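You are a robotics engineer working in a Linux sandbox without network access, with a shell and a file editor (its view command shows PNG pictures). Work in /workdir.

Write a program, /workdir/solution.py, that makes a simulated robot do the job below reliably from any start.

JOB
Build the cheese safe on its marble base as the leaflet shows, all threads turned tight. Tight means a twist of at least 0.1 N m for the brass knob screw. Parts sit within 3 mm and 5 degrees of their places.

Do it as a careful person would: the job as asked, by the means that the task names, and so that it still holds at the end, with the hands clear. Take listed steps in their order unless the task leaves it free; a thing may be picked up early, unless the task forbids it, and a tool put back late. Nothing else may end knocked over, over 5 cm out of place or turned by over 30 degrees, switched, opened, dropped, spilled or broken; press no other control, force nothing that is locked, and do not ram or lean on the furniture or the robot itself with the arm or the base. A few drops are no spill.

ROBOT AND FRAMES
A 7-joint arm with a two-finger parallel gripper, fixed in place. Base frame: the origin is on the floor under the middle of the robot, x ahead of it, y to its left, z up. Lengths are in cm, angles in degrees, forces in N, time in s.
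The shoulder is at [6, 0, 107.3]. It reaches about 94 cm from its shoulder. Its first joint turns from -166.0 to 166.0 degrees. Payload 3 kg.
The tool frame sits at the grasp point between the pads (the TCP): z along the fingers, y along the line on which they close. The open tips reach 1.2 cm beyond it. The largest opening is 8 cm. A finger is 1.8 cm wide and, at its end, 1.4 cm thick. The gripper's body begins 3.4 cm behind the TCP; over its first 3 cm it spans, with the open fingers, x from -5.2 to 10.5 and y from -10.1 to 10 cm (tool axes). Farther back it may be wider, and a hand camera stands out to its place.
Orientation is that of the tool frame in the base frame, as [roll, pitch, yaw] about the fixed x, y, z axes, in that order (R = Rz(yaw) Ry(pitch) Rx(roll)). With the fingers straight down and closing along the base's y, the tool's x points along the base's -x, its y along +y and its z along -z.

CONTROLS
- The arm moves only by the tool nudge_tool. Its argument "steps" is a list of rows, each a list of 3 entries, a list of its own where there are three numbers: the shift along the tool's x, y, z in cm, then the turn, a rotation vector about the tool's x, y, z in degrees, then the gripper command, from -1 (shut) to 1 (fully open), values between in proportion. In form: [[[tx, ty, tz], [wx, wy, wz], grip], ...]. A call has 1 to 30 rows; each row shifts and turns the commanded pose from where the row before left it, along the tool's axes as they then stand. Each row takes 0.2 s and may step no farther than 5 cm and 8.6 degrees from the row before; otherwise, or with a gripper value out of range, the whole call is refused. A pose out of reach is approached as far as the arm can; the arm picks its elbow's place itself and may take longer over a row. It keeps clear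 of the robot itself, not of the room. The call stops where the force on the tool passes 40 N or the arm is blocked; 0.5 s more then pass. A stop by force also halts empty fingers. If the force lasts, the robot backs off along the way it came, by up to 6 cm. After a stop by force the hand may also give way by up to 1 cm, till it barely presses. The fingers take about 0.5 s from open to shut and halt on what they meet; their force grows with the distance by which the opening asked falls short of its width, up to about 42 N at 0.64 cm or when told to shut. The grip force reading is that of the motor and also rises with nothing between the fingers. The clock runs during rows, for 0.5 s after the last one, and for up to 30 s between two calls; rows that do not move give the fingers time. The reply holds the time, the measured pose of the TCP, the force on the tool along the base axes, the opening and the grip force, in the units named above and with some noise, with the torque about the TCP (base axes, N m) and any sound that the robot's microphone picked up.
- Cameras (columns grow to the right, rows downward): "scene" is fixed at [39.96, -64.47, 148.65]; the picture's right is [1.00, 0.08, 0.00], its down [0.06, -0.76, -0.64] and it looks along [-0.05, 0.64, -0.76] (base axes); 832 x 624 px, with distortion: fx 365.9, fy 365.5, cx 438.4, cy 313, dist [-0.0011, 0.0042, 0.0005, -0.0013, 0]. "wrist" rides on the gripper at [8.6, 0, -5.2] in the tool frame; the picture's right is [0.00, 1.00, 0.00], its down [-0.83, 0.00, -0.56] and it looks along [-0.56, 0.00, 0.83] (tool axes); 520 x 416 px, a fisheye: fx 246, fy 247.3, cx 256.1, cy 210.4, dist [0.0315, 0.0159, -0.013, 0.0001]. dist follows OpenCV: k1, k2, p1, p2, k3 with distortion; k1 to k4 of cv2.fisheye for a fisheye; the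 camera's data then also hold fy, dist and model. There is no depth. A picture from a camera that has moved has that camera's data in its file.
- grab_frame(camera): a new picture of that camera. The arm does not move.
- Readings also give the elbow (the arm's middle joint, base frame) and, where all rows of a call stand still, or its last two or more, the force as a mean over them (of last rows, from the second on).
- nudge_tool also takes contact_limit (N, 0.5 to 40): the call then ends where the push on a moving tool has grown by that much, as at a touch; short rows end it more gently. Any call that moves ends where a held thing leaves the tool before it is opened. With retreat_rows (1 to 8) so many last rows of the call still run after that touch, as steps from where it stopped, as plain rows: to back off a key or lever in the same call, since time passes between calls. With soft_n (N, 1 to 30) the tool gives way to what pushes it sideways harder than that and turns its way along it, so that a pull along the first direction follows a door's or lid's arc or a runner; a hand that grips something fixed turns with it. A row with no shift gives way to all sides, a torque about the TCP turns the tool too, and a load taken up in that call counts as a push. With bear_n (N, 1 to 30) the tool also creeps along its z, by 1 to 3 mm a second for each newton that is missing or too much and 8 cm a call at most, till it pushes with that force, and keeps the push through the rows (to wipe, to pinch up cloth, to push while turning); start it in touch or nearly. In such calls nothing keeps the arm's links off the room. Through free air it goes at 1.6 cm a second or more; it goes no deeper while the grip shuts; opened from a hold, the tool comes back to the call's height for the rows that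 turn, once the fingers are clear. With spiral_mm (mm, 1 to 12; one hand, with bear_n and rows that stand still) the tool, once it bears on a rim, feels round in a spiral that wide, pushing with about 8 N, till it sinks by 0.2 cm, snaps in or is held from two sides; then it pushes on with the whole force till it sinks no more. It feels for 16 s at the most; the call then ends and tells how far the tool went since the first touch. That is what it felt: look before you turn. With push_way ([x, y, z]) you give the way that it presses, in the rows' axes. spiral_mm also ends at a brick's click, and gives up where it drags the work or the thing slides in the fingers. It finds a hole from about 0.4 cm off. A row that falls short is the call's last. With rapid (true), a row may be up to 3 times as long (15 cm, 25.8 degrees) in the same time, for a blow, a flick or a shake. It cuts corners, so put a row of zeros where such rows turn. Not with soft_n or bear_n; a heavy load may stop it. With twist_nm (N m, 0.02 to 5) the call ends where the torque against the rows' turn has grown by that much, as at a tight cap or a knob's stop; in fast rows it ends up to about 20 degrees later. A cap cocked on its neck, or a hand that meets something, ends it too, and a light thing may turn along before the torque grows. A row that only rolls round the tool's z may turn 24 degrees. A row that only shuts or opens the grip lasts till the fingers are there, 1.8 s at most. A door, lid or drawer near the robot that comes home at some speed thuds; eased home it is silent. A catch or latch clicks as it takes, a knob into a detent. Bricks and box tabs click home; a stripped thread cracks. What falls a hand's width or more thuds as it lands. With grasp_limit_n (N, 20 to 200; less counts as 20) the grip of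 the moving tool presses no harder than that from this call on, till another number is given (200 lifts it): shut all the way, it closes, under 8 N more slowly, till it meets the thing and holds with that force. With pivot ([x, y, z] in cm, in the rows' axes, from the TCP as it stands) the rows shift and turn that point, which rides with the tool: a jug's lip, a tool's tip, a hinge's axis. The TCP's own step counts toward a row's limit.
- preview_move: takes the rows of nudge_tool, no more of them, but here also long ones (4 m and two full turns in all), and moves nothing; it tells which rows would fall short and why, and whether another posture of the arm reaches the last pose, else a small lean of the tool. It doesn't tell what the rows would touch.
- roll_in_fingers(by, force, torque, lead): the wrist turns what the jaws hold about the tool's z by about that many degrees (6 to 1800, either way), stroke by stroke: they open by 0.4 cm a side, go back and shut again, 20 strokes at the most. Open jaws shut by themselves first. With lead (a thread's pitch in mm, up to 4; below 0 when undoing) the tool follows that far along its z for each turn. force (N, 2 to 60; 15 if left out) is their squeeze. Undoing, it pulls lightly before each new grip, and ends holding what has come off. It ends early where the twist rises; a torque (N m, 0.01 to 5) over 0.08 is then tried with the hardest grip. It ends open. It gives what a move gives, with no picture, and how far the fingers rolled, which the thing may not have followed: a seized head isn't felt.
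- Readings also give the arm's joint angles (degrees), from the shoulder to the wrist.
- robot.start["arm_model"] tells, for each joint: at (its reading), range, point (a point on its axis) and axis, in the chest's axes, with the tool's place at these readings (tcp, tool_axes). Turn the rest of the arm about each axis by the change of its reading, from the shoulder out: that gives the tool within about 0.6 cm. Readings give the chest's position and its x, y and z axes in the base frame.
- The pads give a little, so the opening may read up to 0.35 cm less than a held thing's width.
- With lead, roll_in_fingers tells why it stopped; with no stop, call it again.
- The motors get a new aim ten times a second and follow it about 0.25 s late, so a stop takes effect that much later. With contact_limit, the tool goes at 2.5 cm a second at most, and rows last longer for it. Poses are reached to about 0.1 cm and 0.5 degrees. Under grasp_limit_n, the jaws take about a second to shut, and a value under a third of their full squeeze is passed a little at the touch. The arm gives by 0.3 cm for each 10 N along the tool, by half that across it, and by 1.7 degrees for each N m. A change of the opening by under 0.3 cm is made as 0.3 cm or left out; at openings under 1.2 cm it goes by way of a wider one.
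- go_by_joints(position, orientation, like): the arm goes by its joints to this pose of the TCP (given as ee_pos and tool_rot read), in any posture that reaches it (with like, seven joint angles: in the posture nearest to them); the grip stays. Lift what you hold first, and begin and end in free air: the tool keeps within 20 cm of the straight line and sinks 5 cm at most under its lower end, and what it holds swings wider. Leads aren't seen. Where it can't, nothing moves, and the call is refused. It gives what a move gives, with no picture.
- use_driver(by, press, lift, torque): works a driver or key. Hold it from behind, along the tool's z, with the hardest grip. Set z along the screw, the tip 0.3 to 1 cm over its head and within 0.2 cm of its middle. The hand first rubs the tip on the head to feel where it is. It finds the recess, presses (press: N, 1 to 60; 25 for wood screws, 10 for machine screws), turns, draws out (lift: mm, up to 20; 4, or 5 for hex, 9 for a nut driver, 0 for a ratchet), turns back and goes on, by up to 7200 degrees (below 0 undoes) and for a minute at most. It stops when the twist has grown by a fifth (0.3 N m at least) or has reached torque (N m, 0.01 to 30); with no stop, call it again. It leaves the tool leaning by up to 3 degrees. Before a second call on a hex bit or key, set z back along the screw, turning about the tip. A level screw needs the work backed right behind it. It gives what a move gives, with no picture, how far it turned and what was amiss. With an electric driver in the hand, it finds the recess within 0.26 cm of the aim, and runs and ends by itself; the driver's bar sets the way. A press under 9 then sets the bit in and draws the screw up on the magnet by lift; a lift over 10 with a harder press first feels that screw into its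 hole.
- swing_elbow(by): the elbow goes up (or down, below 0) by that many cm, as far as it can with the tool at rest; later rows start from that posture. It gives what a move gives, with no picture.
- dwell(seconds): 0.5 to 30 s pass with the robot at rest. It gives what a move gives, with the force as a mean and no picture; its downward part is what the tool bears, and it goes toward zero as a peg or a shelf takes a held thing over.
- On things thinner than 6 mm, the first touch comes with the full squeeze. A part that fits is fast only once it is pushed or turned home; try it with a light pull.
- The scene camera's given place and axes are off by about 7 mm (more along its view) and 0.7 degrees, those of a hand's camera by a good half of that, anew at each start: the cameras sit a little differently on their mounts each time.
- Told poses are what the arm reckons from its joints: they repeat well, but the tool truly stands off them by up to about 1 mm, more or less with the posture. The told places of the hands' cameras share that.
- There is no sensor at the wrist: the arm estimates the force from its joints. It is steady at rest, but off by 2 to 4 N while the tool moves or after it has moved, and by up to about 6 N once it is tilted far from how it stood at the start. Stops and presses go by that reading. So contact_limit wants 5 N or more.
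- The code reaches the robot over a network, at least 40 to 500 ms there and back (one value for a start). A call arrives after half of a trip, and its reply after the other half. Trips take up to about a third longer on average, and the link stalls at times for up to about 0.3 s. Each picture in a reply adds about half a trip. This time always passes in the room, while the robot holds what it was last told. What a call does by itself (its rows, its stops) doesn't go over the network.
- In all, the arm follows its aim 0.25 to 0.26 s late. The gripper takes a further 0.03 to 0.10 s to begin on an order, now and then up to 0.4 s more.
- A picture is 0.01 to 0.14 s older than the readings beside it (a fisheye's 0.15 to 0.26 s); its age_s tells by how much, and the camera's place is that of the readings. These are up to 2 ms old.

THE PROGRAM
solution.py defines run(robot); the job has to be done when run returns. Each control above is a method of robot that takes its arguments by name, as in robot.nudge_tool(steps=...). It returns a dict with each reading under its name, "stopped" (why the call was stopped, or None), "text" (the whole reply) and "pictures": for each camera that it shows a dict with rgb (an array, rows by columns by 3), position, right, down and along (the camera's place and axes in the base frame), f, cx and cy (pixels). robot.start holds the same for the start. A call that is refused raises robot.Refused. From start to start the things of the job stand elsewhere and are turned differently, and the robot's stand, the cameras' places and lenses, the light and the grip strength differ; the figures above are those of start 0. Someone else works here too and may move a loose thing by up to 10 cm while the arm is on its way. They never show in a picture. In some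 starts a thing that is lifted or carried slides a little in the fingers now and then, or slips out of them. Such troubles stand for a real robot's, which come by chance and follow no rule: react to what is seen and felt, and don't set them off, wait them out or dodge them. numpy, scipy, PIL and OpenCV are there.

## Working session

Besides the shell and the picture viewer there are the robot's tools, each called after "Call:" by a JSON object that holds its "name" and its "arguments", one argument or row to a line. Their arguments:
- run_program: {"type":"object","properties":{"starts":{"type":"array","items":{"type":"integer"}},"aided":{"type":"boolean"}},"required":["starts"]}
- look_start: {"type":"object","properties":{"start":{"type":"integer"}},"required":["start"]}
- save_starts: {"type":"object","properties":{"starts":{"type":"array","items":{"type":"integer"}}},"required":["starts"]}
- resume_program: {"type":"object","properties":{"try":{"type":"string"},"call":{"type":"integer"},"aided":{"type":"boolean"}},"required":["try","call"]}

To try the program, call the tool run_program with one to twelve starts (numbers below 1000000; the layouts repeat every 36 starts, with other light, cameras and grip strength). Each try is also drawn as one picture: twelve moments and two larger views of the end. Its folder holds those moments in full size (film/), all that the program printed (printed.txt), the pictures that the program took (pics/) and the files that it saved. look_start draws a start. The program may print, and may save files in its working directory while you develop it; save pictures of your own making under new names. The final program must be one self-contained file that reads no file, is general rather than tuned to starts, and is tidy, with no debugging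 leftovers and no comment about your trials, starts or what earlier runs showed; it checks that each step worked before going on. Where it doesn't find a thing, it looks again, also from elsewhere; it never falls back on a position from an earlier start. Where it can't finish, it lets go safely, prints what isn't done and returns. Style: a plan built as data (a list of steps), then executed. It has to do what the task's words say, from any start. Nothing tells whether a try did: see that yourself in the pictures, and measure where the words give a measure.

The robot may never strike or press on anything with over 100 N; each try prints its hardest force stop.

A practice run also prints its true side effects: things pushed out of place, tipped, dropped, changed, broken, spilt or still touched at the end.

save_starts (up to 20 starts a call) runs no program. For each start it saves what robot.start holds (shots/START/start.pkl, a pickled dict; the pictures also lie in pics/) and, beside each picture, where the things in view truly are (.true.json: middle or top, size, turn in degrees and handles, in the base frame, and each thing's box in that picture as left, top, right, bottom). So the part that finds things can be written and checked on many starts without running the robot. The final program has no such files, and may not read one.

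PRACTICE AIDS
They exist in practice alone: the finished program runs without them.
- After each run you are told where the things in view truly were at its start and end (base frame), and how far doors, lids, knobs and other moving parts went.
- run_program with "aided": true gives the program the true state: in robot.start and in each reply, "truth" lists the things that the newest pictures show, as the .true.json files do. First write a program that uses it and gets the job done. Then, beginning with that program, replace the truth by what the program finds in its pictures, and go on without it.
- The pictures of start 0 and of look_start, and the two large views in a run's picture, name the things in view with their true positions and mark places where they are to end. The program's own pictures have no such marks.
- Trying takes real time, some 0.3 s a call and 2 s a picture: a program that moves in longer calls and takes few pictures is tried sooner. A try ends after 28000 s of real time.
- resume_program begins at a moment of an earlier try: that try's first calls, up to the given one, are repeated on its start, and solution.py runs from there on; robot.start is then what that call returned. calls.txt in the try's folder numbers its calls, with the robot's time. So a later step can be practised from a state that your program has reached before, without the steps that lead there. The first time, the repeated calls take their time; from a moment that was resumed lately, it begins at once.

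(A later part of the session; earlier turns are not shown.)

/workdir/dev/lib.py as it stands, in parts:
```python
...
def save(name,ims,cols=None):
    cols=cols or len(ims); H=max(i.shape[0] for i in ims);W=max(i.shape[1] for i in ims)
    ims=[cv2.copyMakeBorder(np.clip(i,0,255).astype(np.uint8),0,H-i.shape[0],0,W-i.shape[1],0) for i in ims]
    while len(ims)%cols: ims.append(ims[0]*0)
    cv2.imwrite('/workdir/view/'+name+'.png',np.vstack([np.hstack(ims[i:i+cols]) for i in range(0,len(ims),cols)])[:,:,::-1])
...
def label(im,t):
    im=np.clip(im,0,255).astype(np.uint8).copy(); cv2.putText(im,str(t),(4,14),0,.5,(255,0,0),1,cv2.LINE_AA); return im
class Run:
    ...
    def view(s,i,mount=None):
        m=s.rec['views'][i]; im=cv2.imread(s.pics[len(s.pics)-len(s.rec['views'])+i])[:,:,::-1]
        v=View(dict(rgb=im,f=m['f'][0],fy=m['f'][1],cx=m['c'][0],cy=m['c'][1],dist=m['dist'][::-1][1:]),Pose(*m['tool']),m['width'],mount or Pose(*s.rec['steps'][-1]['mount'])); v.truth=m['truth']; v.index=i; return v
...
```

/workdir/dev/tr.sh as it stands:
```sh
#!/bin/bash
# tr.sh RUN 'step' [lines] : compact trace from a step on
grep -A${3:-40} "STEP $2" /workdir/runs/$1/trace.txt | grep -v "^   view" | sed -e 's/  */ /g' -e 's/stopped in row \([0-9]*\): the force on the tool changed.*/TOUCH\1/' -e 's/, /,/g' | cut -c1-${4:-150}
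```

View /workdir/view/a.png

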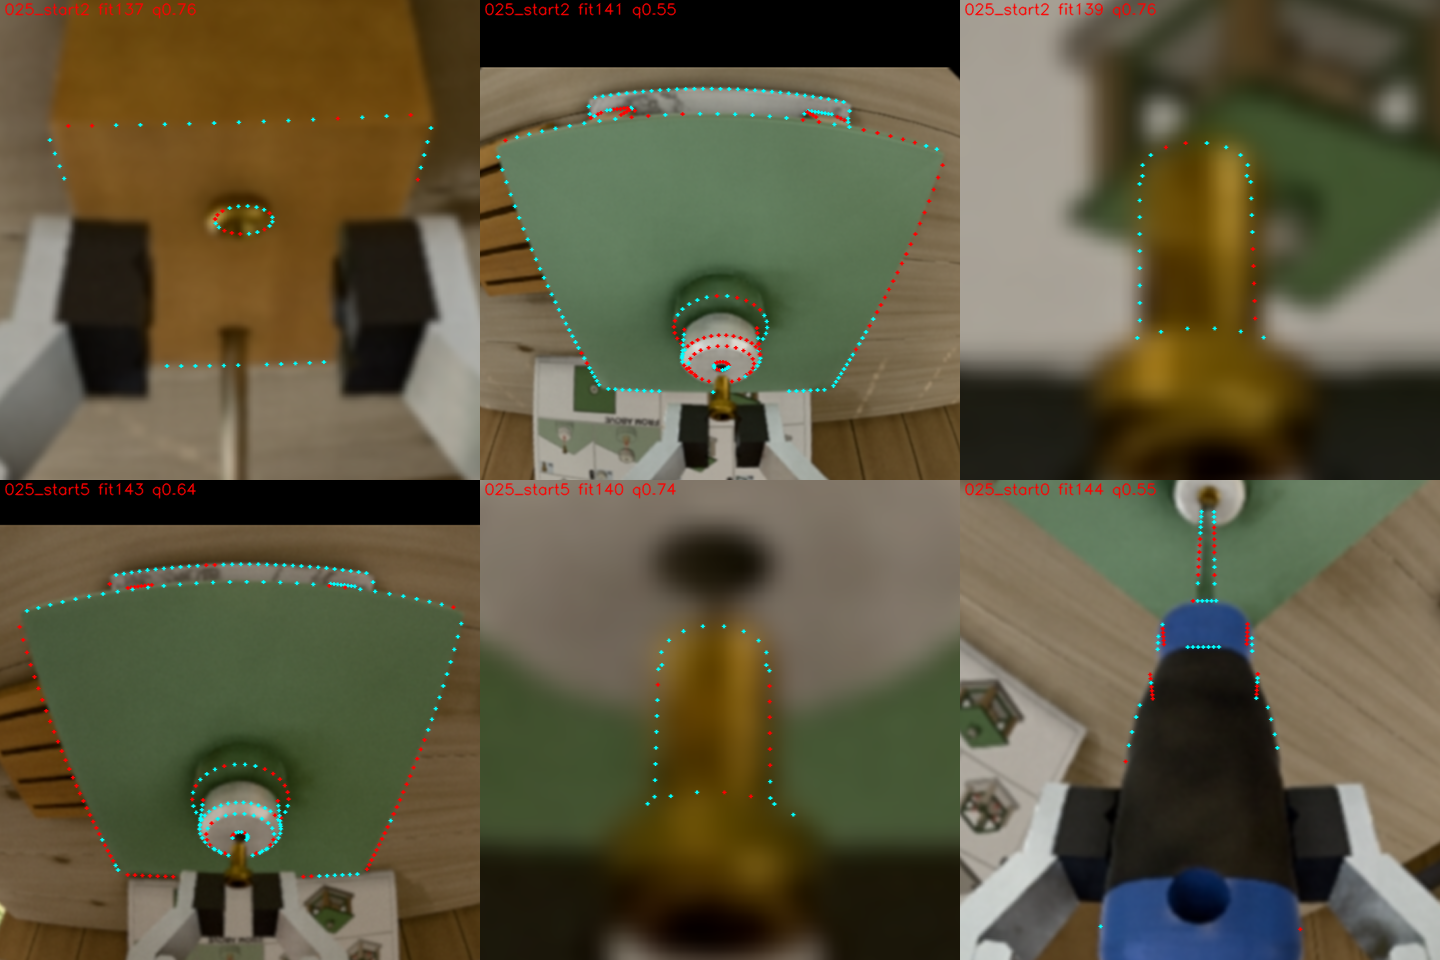

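```bash
cd /workdir; dev/tr.sh 025_start8 "set post 4" 32 140 | tail -15; dev/tr.sh 025_start6 "put on the knob" 18 140 | tail -6; dev/tr.sh 025_start4 "set the screw" 26 140 | tail -9;  dev/tr.sh 025_start12 "slide the shelf" 18 140 | tail -5; cat > /tmp/c.py <<'E'
exec(open('/workdir/dev/lib.py').read())
ims=[]
for name,i in (('023_start10',33),('023_start10',34),('023_start29',51),('025_start8',-1),('025_start6',-1),('025_start4',-1)):
    r=Run(name); i=i%len(r.rec['views'])
    if name=='025_start6': i=[f[2][0][0] for f in r.rec['fits'] if f[0]=='knob'][-12]
    v=r.view(i); ims.append(label(v.image,f'{name} {i}'))
save('a',ims,3)
E
python3 /tmp/c.py
```

```text
 . 185 485.9 [60.3,36.05,107.58] [-179.7,-0.2,135.0] [-0.89,1.33,0.65] 2.16 
 fit 79 base [56] q0.84 n729 [-0.01 -0.01 -0.04 0. 0. 0.18] | [50.28 36.05 73.96] 45.11 T [ 0.08 -0.05 -0.06] 90 tilt 0
 fit 80 held post [56] q0.78 n133 [ 0.06 -0.11 -0.17 0.57 0.92 -0.04] | [60.25 36. 96.96] 134.93 T [ 0.17 -0.16 -0.15] -0 tilt 1
 . 187 488.7 [60.04,36.26,107.79] [180.0,0.7,135.0] [-0.52,1.59,-0.05] 2.16 
 . 188 497.5 [60.05,36.31,88.59] [180.0,0.7,135.0] [-0.1,1.3,3.6] 2.13 TOUCH16
TROUBLE set post 4 the arm was stopped (TOUCH16
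 . 189 500.1 [60.03,36.28,91.59] [180.0,0.7,135.0] [-0.45,1.65,-0.52] 2.13 
 . 190 508.0 [59.92,36.26,107.81] [180.0,0.7,135.0] [-0.04,1.84,0.15] 2.13 
 . 191 514.4 [20.22,57.1,107.6] [180.0,1.0,-55.3] [1.3,0.7,-0.7] 0.0 stopped in row 30: the held thing left the tool; the commanded pose is 
TROUBLE set post 4 it slipped out of the fingers
 . 192 516.1 [20.22,57.1,107.62] [-180.0,1.1,-55.3] [1.22,0.67,-0.73] 7.95 
 . 193 520.0 [20.23,57.45,98.71] [179.9,0.0,-103.7] [-0.75,1.88,3.13] 7.95 
 fit 81 stand [57] q1.00 n112 [-0.04 -0.01 -0.01 0. 0. -0.02] | [19.4 53.35 73.99] 34.15 T [-0. -0.05 -0.01] 90 tilt 0
 fit 82 post [57] q0.21 n135 [-0.05 -0.02 -0.05 -0. -0. -0. ] | [20.13 57.47 74.73] -55.54 T [12.04 0.07 5.63] -20 tilt 90
 . 195 522.0 [20.23,57.45,98.71] [179.9,0.0,-103.7] [-0.72,1.89,3.15] 7.95 
width knob 3.28
 . 322 845.8 [43.82,12.23,80.04] [179.9,0.1,-169.9] [1.93,-0.72,0.03] 3.28 
 . 323 847.4 [43.79,12.26,88.32] [179.9,0.3,-169.9] [-1.1,-1.4,-0.8] 0.0 stopped in row 5: the held thing left the tool; the commanded pose 
TROUBLE put on the knob it slipped out of the fingers
 . 324 850.0 [43.76,12.21,91.3] [179.9,0.1,-169.9] [0.75,0.98,-2.26] 0.0 
 . 325 854.4 [43.77,12.22,98.72] [179.9,0.1,-170.0] [1.59,0.62,-0.53] 0.0 
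 . 355 1015.1 [63.17,14.43,84.13] [180.0,10.0,-129.6] [0.32,1.41,0.02] 0.94 
 . 356 1020.4 [48.77,49.11,100.14] [180.0,10.2,-133.6] [-0.1,-0.7,0.7] 0.0 stopped in row 22: the held thing left the tool; the commanded po
TROUBLE set the screw into the knob it slipped out of the fingers
 . 357 1022.4 [48.79,49.09,100.14] [179.9,10.3,-133.6] [0.19,-0.74,0.78] 7.98 
 . 358 1025.6 [48.47,50.22,98.71] [-179.9,0.4,-131.2] [-0.77,0.11,1.7] 7.98 
 fit 130 base [88] q0.94 n261 [-0.02 0. -0.03 0. 0. 0.03] | [48.41 50.23 73.99] 46.23 T [-0.09 0.13 -0.04] 90 tilt 0
 fit 131 screw [88] q0.25 n20 [-0. 0. -0. 0. 0. 0.] | [48.41 50.24 89.71] -43.77 T [-3.09 1.84 2.71] 122 tilt 77
STEP run the screw in call 359 cpu 49
 . 360 1030.1 [48.42,50.22,98.7] [-179.8,0.0,-85.3] [-0.92,0.72,0.56] 7.98 
 . 73 195.2 [20.65,59.27,80.61] [-179.9,-0.1,-91.8] [0.88,1.11,0.35] 2.66 
 . 74 197.1 [20.75,59.23,91.56] [-180.0,0.1,-92.0] [1.5,0.9,1.4] 0.0 stopped in row 6: the held thing left the tool; the commanded pose is n
TROUBLE slide the shelf over the rod it slipped out of the fingers
 . 75 199.6 [20.76,59.25,94.52] [-180.0,0.1,-92.0] [1.79,2.19,-0.94] 0.0 
 . 76 202.5 [20.74,59.16,98.8] [-179.9,0.0,-92.0] [0.96,-1.24,2.32] 0.0 
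```

View /workdir/view/a.png

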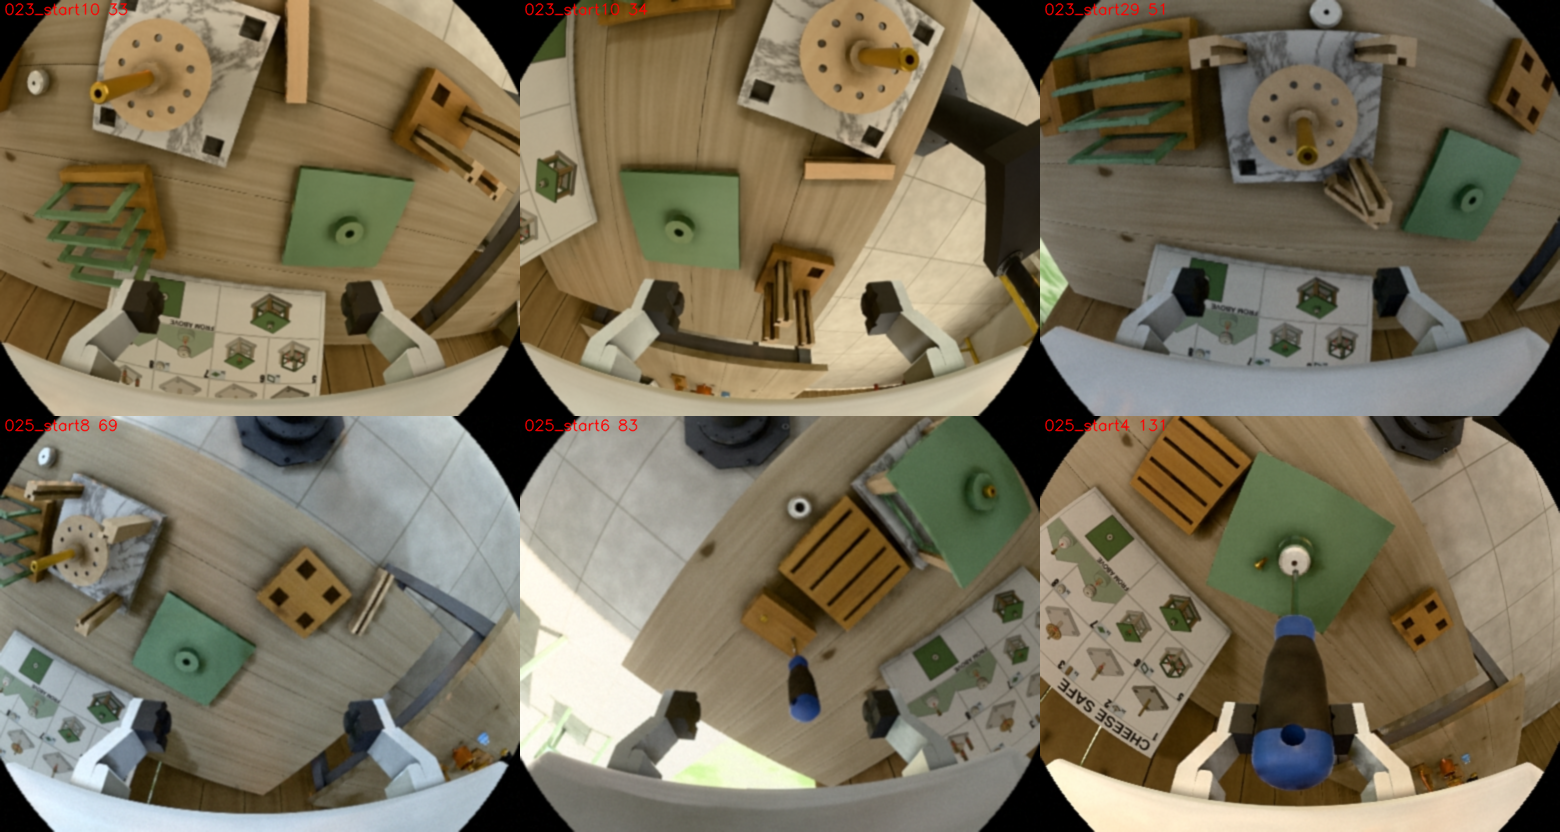

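```bash
cd /workdir; wc -l src/*.py dev/*.py; ls
```

```text
   102 src/a_geometry.py
   105 src/b_shapes.py
   125 src/c_parts.py
   198 src/d_vision.py
   185 src/e_search.py
   192 src/f_arm.py
   240 src/g_bench.py
   338 src/h_hands.py
   203 src/i_job.py
    14 dev/build.py
     1 dev/cal.py
    61 dev/dbg.py
    31 dev/geo.py
    24 dev/layouts.py
    54 dev/lib.py
    35 dev/m1.py
    10 dev/m2.py
    51 dev/m3.py
     7 dev/m4.py
    30 dev/m5.py
    10 dev/mont.py
    25 dev/sum.py
    11 dev/sv.py
    21 dev/t_chart.py
    26 dev/t_search.py
    11 dev/tile.py
     7 dev/truth.py
    58 dev/x1.py
    22 dev/x10.py
     9 dev/x11.py
    19 dev/x2.py
    42 dev/x3.py
    43 dev/x4.py
    39 dev/x5.py
    35 dev/x6.py
    20 dev/x7.py
    22 dev/x8.py
    12 dev/x9.py
    38 dev/xlib.py
  2476 total
dev
pics
runs
shots
solution.py
src
start0
view
```

```bash
cd /workdir; cat src/a_geometry.py src/b_shapes.py src/c_parts.py
```

```text
"""Builds the cheese safe on its marble base.

Parts are found in the wrist camera's pictures and measured by fitting their edges. The camera's
mount is calibrated on the base first. Lengths are in cm, angles in degrees, forces in N.
"""
from copy import copy
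from itertools import islice
from typing import NamedTuple

import cv2
import numpy as np
from scipy.optimize import least_squares
from scipy.spatial import cKDTree
from scipy.spatial.transform import Rotation

# ---------------------------------------------------------------------------------- geometry

X, Y, Z = np.eye(3)


def turn(vector):
    """The rotation matrix of a rotation vector."""
    return Rotation.from_rotvec(np.asarray(vector, float), degrees=True).as_matrix()


def turn_of(matrix):
    """The rotation vector of a rotation matrix."""
    return Rotation.from_matrix(matrix).as_rotvec(degrees=True)


def unit(v):
    v = np.asarray(v, float)
    return v / (np.linalg.norm(v, axis=-1, keepdims=True) + 1e-12)


def norm(v):
    return float(np.linalg.norm(v))


def wrap(angle, period=360.0):
    return (angle + period / 2) % period - period / 2


def heading(v):
    return float(np.degrees(np.arctan2(v[1], v[0])))


def toward(angle):
    return turn(angle * Z) @ X


def angle_between(a, b):
    return float(np.degrees(np.arctan2(norm(np.cross(a, b)), np.dot(a, b))))


def swing(a, b):
    """The smallest rotation that takes direction a to direction b."""
    return turn(unit(np.cross(a, b)) * angle_between(a, b))


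class Pose:
    """A place and an orientation."""

    def __init__(self, p=(0, 0, 0), R=None):
        self.p = np.array(p, float)
        self.R = np.eye(3) if R is None else np.array(R, float)

    @staticmethod
    def upright(p, yaw=0.0):
        return Pose(p, turn(yaw * Z))

    def __matmul__(self, other):
        return Pose(self.p + self.R @ other.p, self.R @ other.R)

    def __call__(self, points):
        return np.asarray(points, float) @ self.R.T + self.p

    def inverse(self):
        return Pose(-self.R.T @ self.p, self.R.T)

    def shifted(self, by):
        return Pose(self.p + by, self.R)

    def raised(self, by):
        return self.shifted(by * Z)

    def varied(self, x):
        """Shifted by x[:3] and turned by x[3:], both in its own axes."""
        return self @ Pose(x[:3], turn(x[3:6]))

    def gap(self, other):
        """The distance and the angle to another pose."""
        return norm(self.p - other.p), norm(turn_of(self.R.T @ other.R))

    @property
    def yaw(self):
        return heading(self.R[:, 0])

    @property
    def lean(self):
        return angle_between(self.R[:, 2], Z)


# ------------------------------------------------------------------------------------ shapes

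# What tells an edge's inside from its outside, as weights on the picture's red, green and blue.
ANY, DARK, GREEN, WHITE, BLUE = np.array([[0, 0, 0], [-0.58, -0.58, -0.58], [-1.6, 1.6, 0],
                                          [-0.2, 0.2, 1.0], [-1.0, -0.2, 1.2]])


class Shape:
    """A part as points on its edges and as convex solids that hide what lies behind them."""

    def __init__(self):
        self.rows = np.zeros((0, 12))   # point, tangent, inward direction, contrast
        self.walls = []                 # round walls: their outlines depend on the viewpoint
        self.solids = []                # each as (plane normals, plane offsets)
        self.cloud = np.zeros((0, 3))   # points all over its surface, for keeping clear of it

    def add(self, points, tangents, inward, contrast):
        columns = np.broadcast_arrays(points, tangents, inward, contrast)
        self.rows = np.vstack([self.rows, np.hstack(columns)])
        return self

    def line(self, a, b, step, inward=Z, contrast=ANY):
        a, b = np.array(a, float), np.array(b, float)
        n = max(1, round(norm(b - a) / step))
        share = (np.arange(n)[:, None] + 1.0) / (n + 1)
        return self.add(a + share * (b - a), unit(b - a), inward, contrast)

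    def outline(self, corners, z, step, contrast=ANY):
        """A level polygon, given anticlockwise."""
        points = np.array([(x, y, z) for x, y in corners])
        for a, b in zip(points, np.roll(points, -1, 0)):
            self.line(a, b, step, np.cross(Z, unit(b - a)), contrast)
        return self

    def ring(self, radius, z, count, contrast=ANY, centre=(0, 0)):
        angles = 2 * np.pi * (np.arange(count) + 0.5) / count
        out = np.c_[np.cos(angles), np.sin(angles), np.zeros(count)]
        return self.add(radius * out + (*centre, z), np.cross(Z, out), -out, contrast)

    def block(self, low, high):
        self.solids.append((np.vstack([np.eye(3), -np.eye(3)]), np.r_[high, -np.array(low)]))
        ticks = [np.linspace(a, b, min(int((b - a) / 1.5) + 2, 14)) for a, b in zip(low, high)]
        points = np.stack(np.meshgrid(*ticks), -1).reshape(-1, 3)
        self.cloud = np.vstack([self.cloud, points[((points == low) | (points == high)).any(1)]])
        return self

    def drum(self, radius, low, high):
        normals = np.array([toward(a) for a in range(0, 360, 18)] + [Z, -Z])
        self.solids.append((normals, np.r_[np.full(20, radius * 0.985), high, -low]))
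        rim = radius * normals[:20:1 if radius > 2 else 2]
        self.cloud = np.vstack([self.cloud] + [rim + z * Z for z in np.linspace(
            low, high, int((high - low) / 1.5) + 2)])
        return self

    def include(self, other, pose):
        """Takes in another shape; its round walls count only where they share this one's axis."""
        rows = other.rows
        self.add(pose(rows[:, :3]), rows[:, 3:6] @ pose.R.T, rows[:, 6:9] @ pose.R.T, rows[:, 9:])
        if norm(pose.p[:2]) < 0.2 and pose.lean < 3:
            self.walls += [(z + pose.p[2], *rest) for z, *rest in other.walls]
        self.solids += [(n @ pose.R.T, d + n @ pose.R.T @ pose.p) for n, d in other.solids]
        self.cloud = np.vstack([self.cloud, pose(other.cloud)])
        return self

    def wall(self, profile, step, contrast=ANY, oval=1.0):
        """The outline of a round wall through (height, radius) pairs; oval scales it along y."""
        heights, radii = np.array(profile, float).T
        z = np.arange(heights[0] + step / 2, heights[-1], step)
        radius = np.interp(z, heights, radii)
        slope = (np.interp(z + 0.02, heights, radii) - np.interp(z - 0.02, heights, radii)) / 0.04
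        self.walls.append((z, radius, slope, contrast, oval))
        return self

    def edges(self, eye):
        """The edge rows as seen from a point in the shape's own frame."""
        rows = [self.rows]
        distance, facing = max(np.hypot(eye[0], eye[1]), 1e-6), unit(eye * (1, 1, 0))
        for z, radius, slope, contrast, oval in self.walls:
            cos = (radius + slope * (eye[2] - z)) / distance
            keep = np.abs(cos) < 0.9
            cos, sin = cos[keep, None], np.sqrt(1 - cos[keep, None] ** 2)
            for side in (1, -1):
                out = cos * facing + side * sin * np.cross(Z, facing)
                rows.append(np.hstack([out * (1, oval, 0) * radius[keep, None] + z[keep, None] * Z,
                                       unit(Z + slope[keep, None] * out), -out,
                                       np.broadcast_to(contrast, out.shape)]))
        return np.vstack(rows)

    def hides(self, eye, points, margin):
        """Which points lie behind the solids, grown by the margin; all in the shape's frame."""
        hidden = np.zeros(len(points), bool)
        for normals, offsets in self.solids:
            room = offsets + margin - normals @ eye
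            rate = (points - eye) @ normals.T
            at = room / np.where(np.abs(rate) < 1e-9, 1e-9, rate)
            enters = np.where(rate < -1e-9, at, 0).max(1)
            leaves = np.where(rate >= -1e-9, at, 1).min(1)
            hidden |= enters < np.minimum(leaves, 1)
        return hidden


def rectangle(length, width, x=0.0, y=0.0):
    return [(x + i * length / 2, y + j * width / 2) for i, j in ((1, 1), (-1, 1), (-1, -1), (1, -1))]


# ------------------------------------------------------------------------------------- parts
# Each part's frame has its origin at the middle of its foot.

SLAB, ROD_TOP, SOCKET, SOCKET_FLOOR = 2.2, 16.15, 7.0, 0.8
SLEEVE_HIGH, SHELF_HIGH, POST_HIGH, PANEL_HIGH = 4.2, 2.2, 12.0, 9.9
ROOF_PLATE, ROOF_HIGH, KNOB_HIGH, SCREW_HIGH, BLOCK_HIGH = 1.2, 2.8, 2.0, 1.7, 4.5
PANEL_LONG, DRIVER_LONG, OVAL = 12.9, 20.6, 0.94
RACK_HIGH, SEAT, LEAFLET_SLOPE = 2.6, 0.8, 63.0
ROOF_SEAT, KNOB_SEAT = 12.2, 15.0
ROUND = ("sleeve", "shelf", "knob")
CORNERS, PITS = rectangle(2 * SOCKET, 2 * SOCKET), rectangle(6, 6)
SLOTS = [(0, y) for y in (-6, -2, 2, 6)]


def base_shape():
    shape = Shape().outline(rectangle(18.38, 18.38), SLAB, 0.6, WHITE)
    for x, y in CORNERS:
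        shape.outline(rectangle(2.26, 2.26, x, y), SLAB, 0.3, DARK)
    shape.wall([(SLAB + 2, 0.67), (ROD_TOP - 0.3, 0.67)], 0.5)
    return shape.block((-9.2, -9.2, 0), (9.2, 9.2, SLAB)).drum(0.68, SLAB, ROD_TOP)


def sleeve_shape():
    shape = Shape().ring(0.74, SLEEVE_HIGH - 0.1, 24, DARK).ring(1.2, SLEEVE_HIGH, 24)
    shape.ring(1.2, 0, 24).wall([(0, 1.2), (SLEEVE_HIGH, 1.2)], 0.3)
    return shape.drum(1.2, 0, SLEEVE_HIGH - 0.1)


def shelf_shape():
    shape = Shape().ring(5.4, 0.6, 60).ring(1.4, SHELF_HIGH, 24).ring(0.73, SHELF_HIGH, 20, DARK)
    return shape.drum(5.4, 0, 0.6).drum(1.4, 0.6, SHELF_HIGH)


def post_shape():
    """Its grooves face along x and y."""
    a, g, d = 1.1, 0.36, 0.5
    section = [(a, a), (g, a), (g, d), (-g, d), (-g, a), (-a, a), (-a, -a), (a, -a),
               (a, -g), (d, -g), (d, g), (a, g)]
    shape = Shape().outline(section, POST_HIGH, 0.2).outline(section, 0, 0.25)
    for x, y in section:
        if max(abs(x), abs(y)) == a:
            shape.line((x, y, 0), (x, y, POST_HIGH), 0.7, -unit([x, y, 0]))
    for low, high in (((-a, -a), (d, d)), ((-a, -a), (a, -g)), ((-a, -a), (-g, a)), ((g, g), (a, a))):
        shape.block((*low, 0), (*high, POST_HIGH))
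    return shape


def panel_shape():
    """It is long along x and thin along y."""
    shape = Shape().outline(rectangle(PANEL_LONG, 0.6), PANEL_HIGH, 0.45, GREEN)
    for x, y in rectangle(PANEL_LONG, 0.6):
        shape.line((x, y, 2), (x, y, PANEL_HIGH), 0.9, -np.sign(x) * X)
    return shape.block((-PANEL_LONG / 2, -0.3, 0), (PANEL_LONG / 2, 0.3, PANEL_HIGH))


def roof_shape():
    shape = Shape().outline(rectangle(18, 18), ROOF_PLATE, 0.6)
    shape.ring(2.2, ROOF_HIGH, 32).ring(0.75, ROOF_HIGH, 24, DARK)
    return shape.block((-9, -9, 0), (9, 9, ROOF_PLATE)).drum(2.2, ROOF_PLATE, ROOF_HIGH)


def knob_shape():
    shape = Shape().ring(0.32, KNOB_HIGH, 16, DARK).ring(1.7, KNOB_HIGH - 0.3, 36).ring(1.4, KNOB_HIGH, 24)
    shape.wall([(0, 1.7), (KNOB_HIGH - 0.3, 1.7)], 0.3, WHITE)
    return shape.drum(1.7, 0, KNOB_HIGH - 0.3).drum(1.4, 0, KNOB_HIGH)


def screw_shape():
    shape = Shape().ring(0.5, SCREW_HIGH - 0.1, 20)
    return shape.drum(0.5, SCREW_HIGH - 0.4, SCREW_HIGH - 0.1).drum(0.25, 0, SCREW_HIGH - 0.4)


def shank_shape():
    """What shows of the screw while the fingers cover its head."""
    shape = Shape().wall([(0.15, 0.29), (1.05, 0.29)], 0.1).ring(0.28, 0.12, 16).ring(0.5, SCREW_HIGH - 0.4, 24)
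    return shape.drum(0.28, 0.12, SCREW_HIGH - 0.4).drum(0.5, SCREW_HIGH - 0.4, SCREW_HIGH - 0.1)


def panel_rim_shape():
    """What shows of a panel that is seen edge on, from over its end toward x."""
    shape, a, t = Shape(), PANEL_LONG / 2, 0.3
    for side in (1, -1):
        shape.line((-a, side * t, PANEL_HIGH), (a, side * t, PANEL_HIGH), 0.9, -side * Y, GREEN)
        shape.line((a, side * t, 0), (a, side * t, PANEL_HIGH), 0.9, -side * Y, GREEN)
    for x, z, inward, contrast in ((a, 0, Z, GREEN), (a, PANEL_HIGH, -X, ANY), (-a, PANEL_HIGH, X, GREEN)):
        shape.line((x, -0.2, z), (x, 0.2, z), 0.03, inward, contrast)
    return shape.block((-a, -t, 0), (a, t, PANEL_HIGH))


def holder_shape(length, width, height):
    shape = Shape().outline(rectangle(length, width), height, 0.4)
    return shape.block((-length / 2, -width / 2, 0), (length / 2, width / 2, height))


def driver_shape():
    """Its origin is its tip. Its handle has flats toward x and y, and is wider along x."""
    shape = Shape().wall([(13.9, 1.5), (14.7, 1.58), (15.5, 1.62), (19.3, 1.63)], 0.4, oval=OVAL)
    shape.wall([(10.8, 1.32), (11.8, 1.27)], 0.3, BLUE, OVAL).wall([(0.8, 0.28), (8, 0.28)], 0.6)
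    for z, half_x, half_y in ((10.65, 1.2, 1.11), (12.93, 1.32, 1.22)):
        for out, half in ((X, half_x), (-X, half_x), (Y, half_y), (-Y, half_y)):
            side = np.cross(Z, out)
            shape.line(half * (out - 0.4 * side) + z * Z, half * (out + 0.4 * side) + z * Z, 0.15, -out)
    shape.drum(0.27, 0, 10.6).drum(1.1, 10.65, 14).drum(1.4, 14.5, DRIVER_LONG)
    shape.cloud = np.vstack([shape.cloud, Shape().drum(1.6, 14.5, 20).cloud])
    return shape


def leaflet_shape():
    """Its origin is the middle of its lower edge, and it leans back along y."""
    up = turn(LEAFLET_SLOPE * X) @ Y
    shape = Shape().line(-21 * X, 21 * X, 1.0, up, WHITE)
    for x in (-21, 21):
        shape.line(x * X, x * X + 29.7 * up, 1.0, -np.sign(x) * X, WHITE)
    shape.cloud = np.array([x * X + s * up for x in np.linspace(-21, 21, 29) for s in np.linspace(0, 29.7, 21)])
    return shape


SHAPES = {"leaflet": leaflet_shape(), "base": base_shape(), "sleeve": sleeve_shape(), "shelf": shelf_shape(),
          "post": post_shape(), "panel": panel_shape(), "roof": roof_shape(), "knob": knob_shape(),
          "screw": screw_shape(), "stand": holder_shape(11, 11, 2.2),
          "rack": holder_shape(15, 16, 2.6), "block": holder_shape(6, 11, BLOCK_HIGH),
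          "driver": driver_shape()}

HELD_SHAPES = {**SHAPES, "screw": shank_shape(), "panel": panel_rim_shape()}
```

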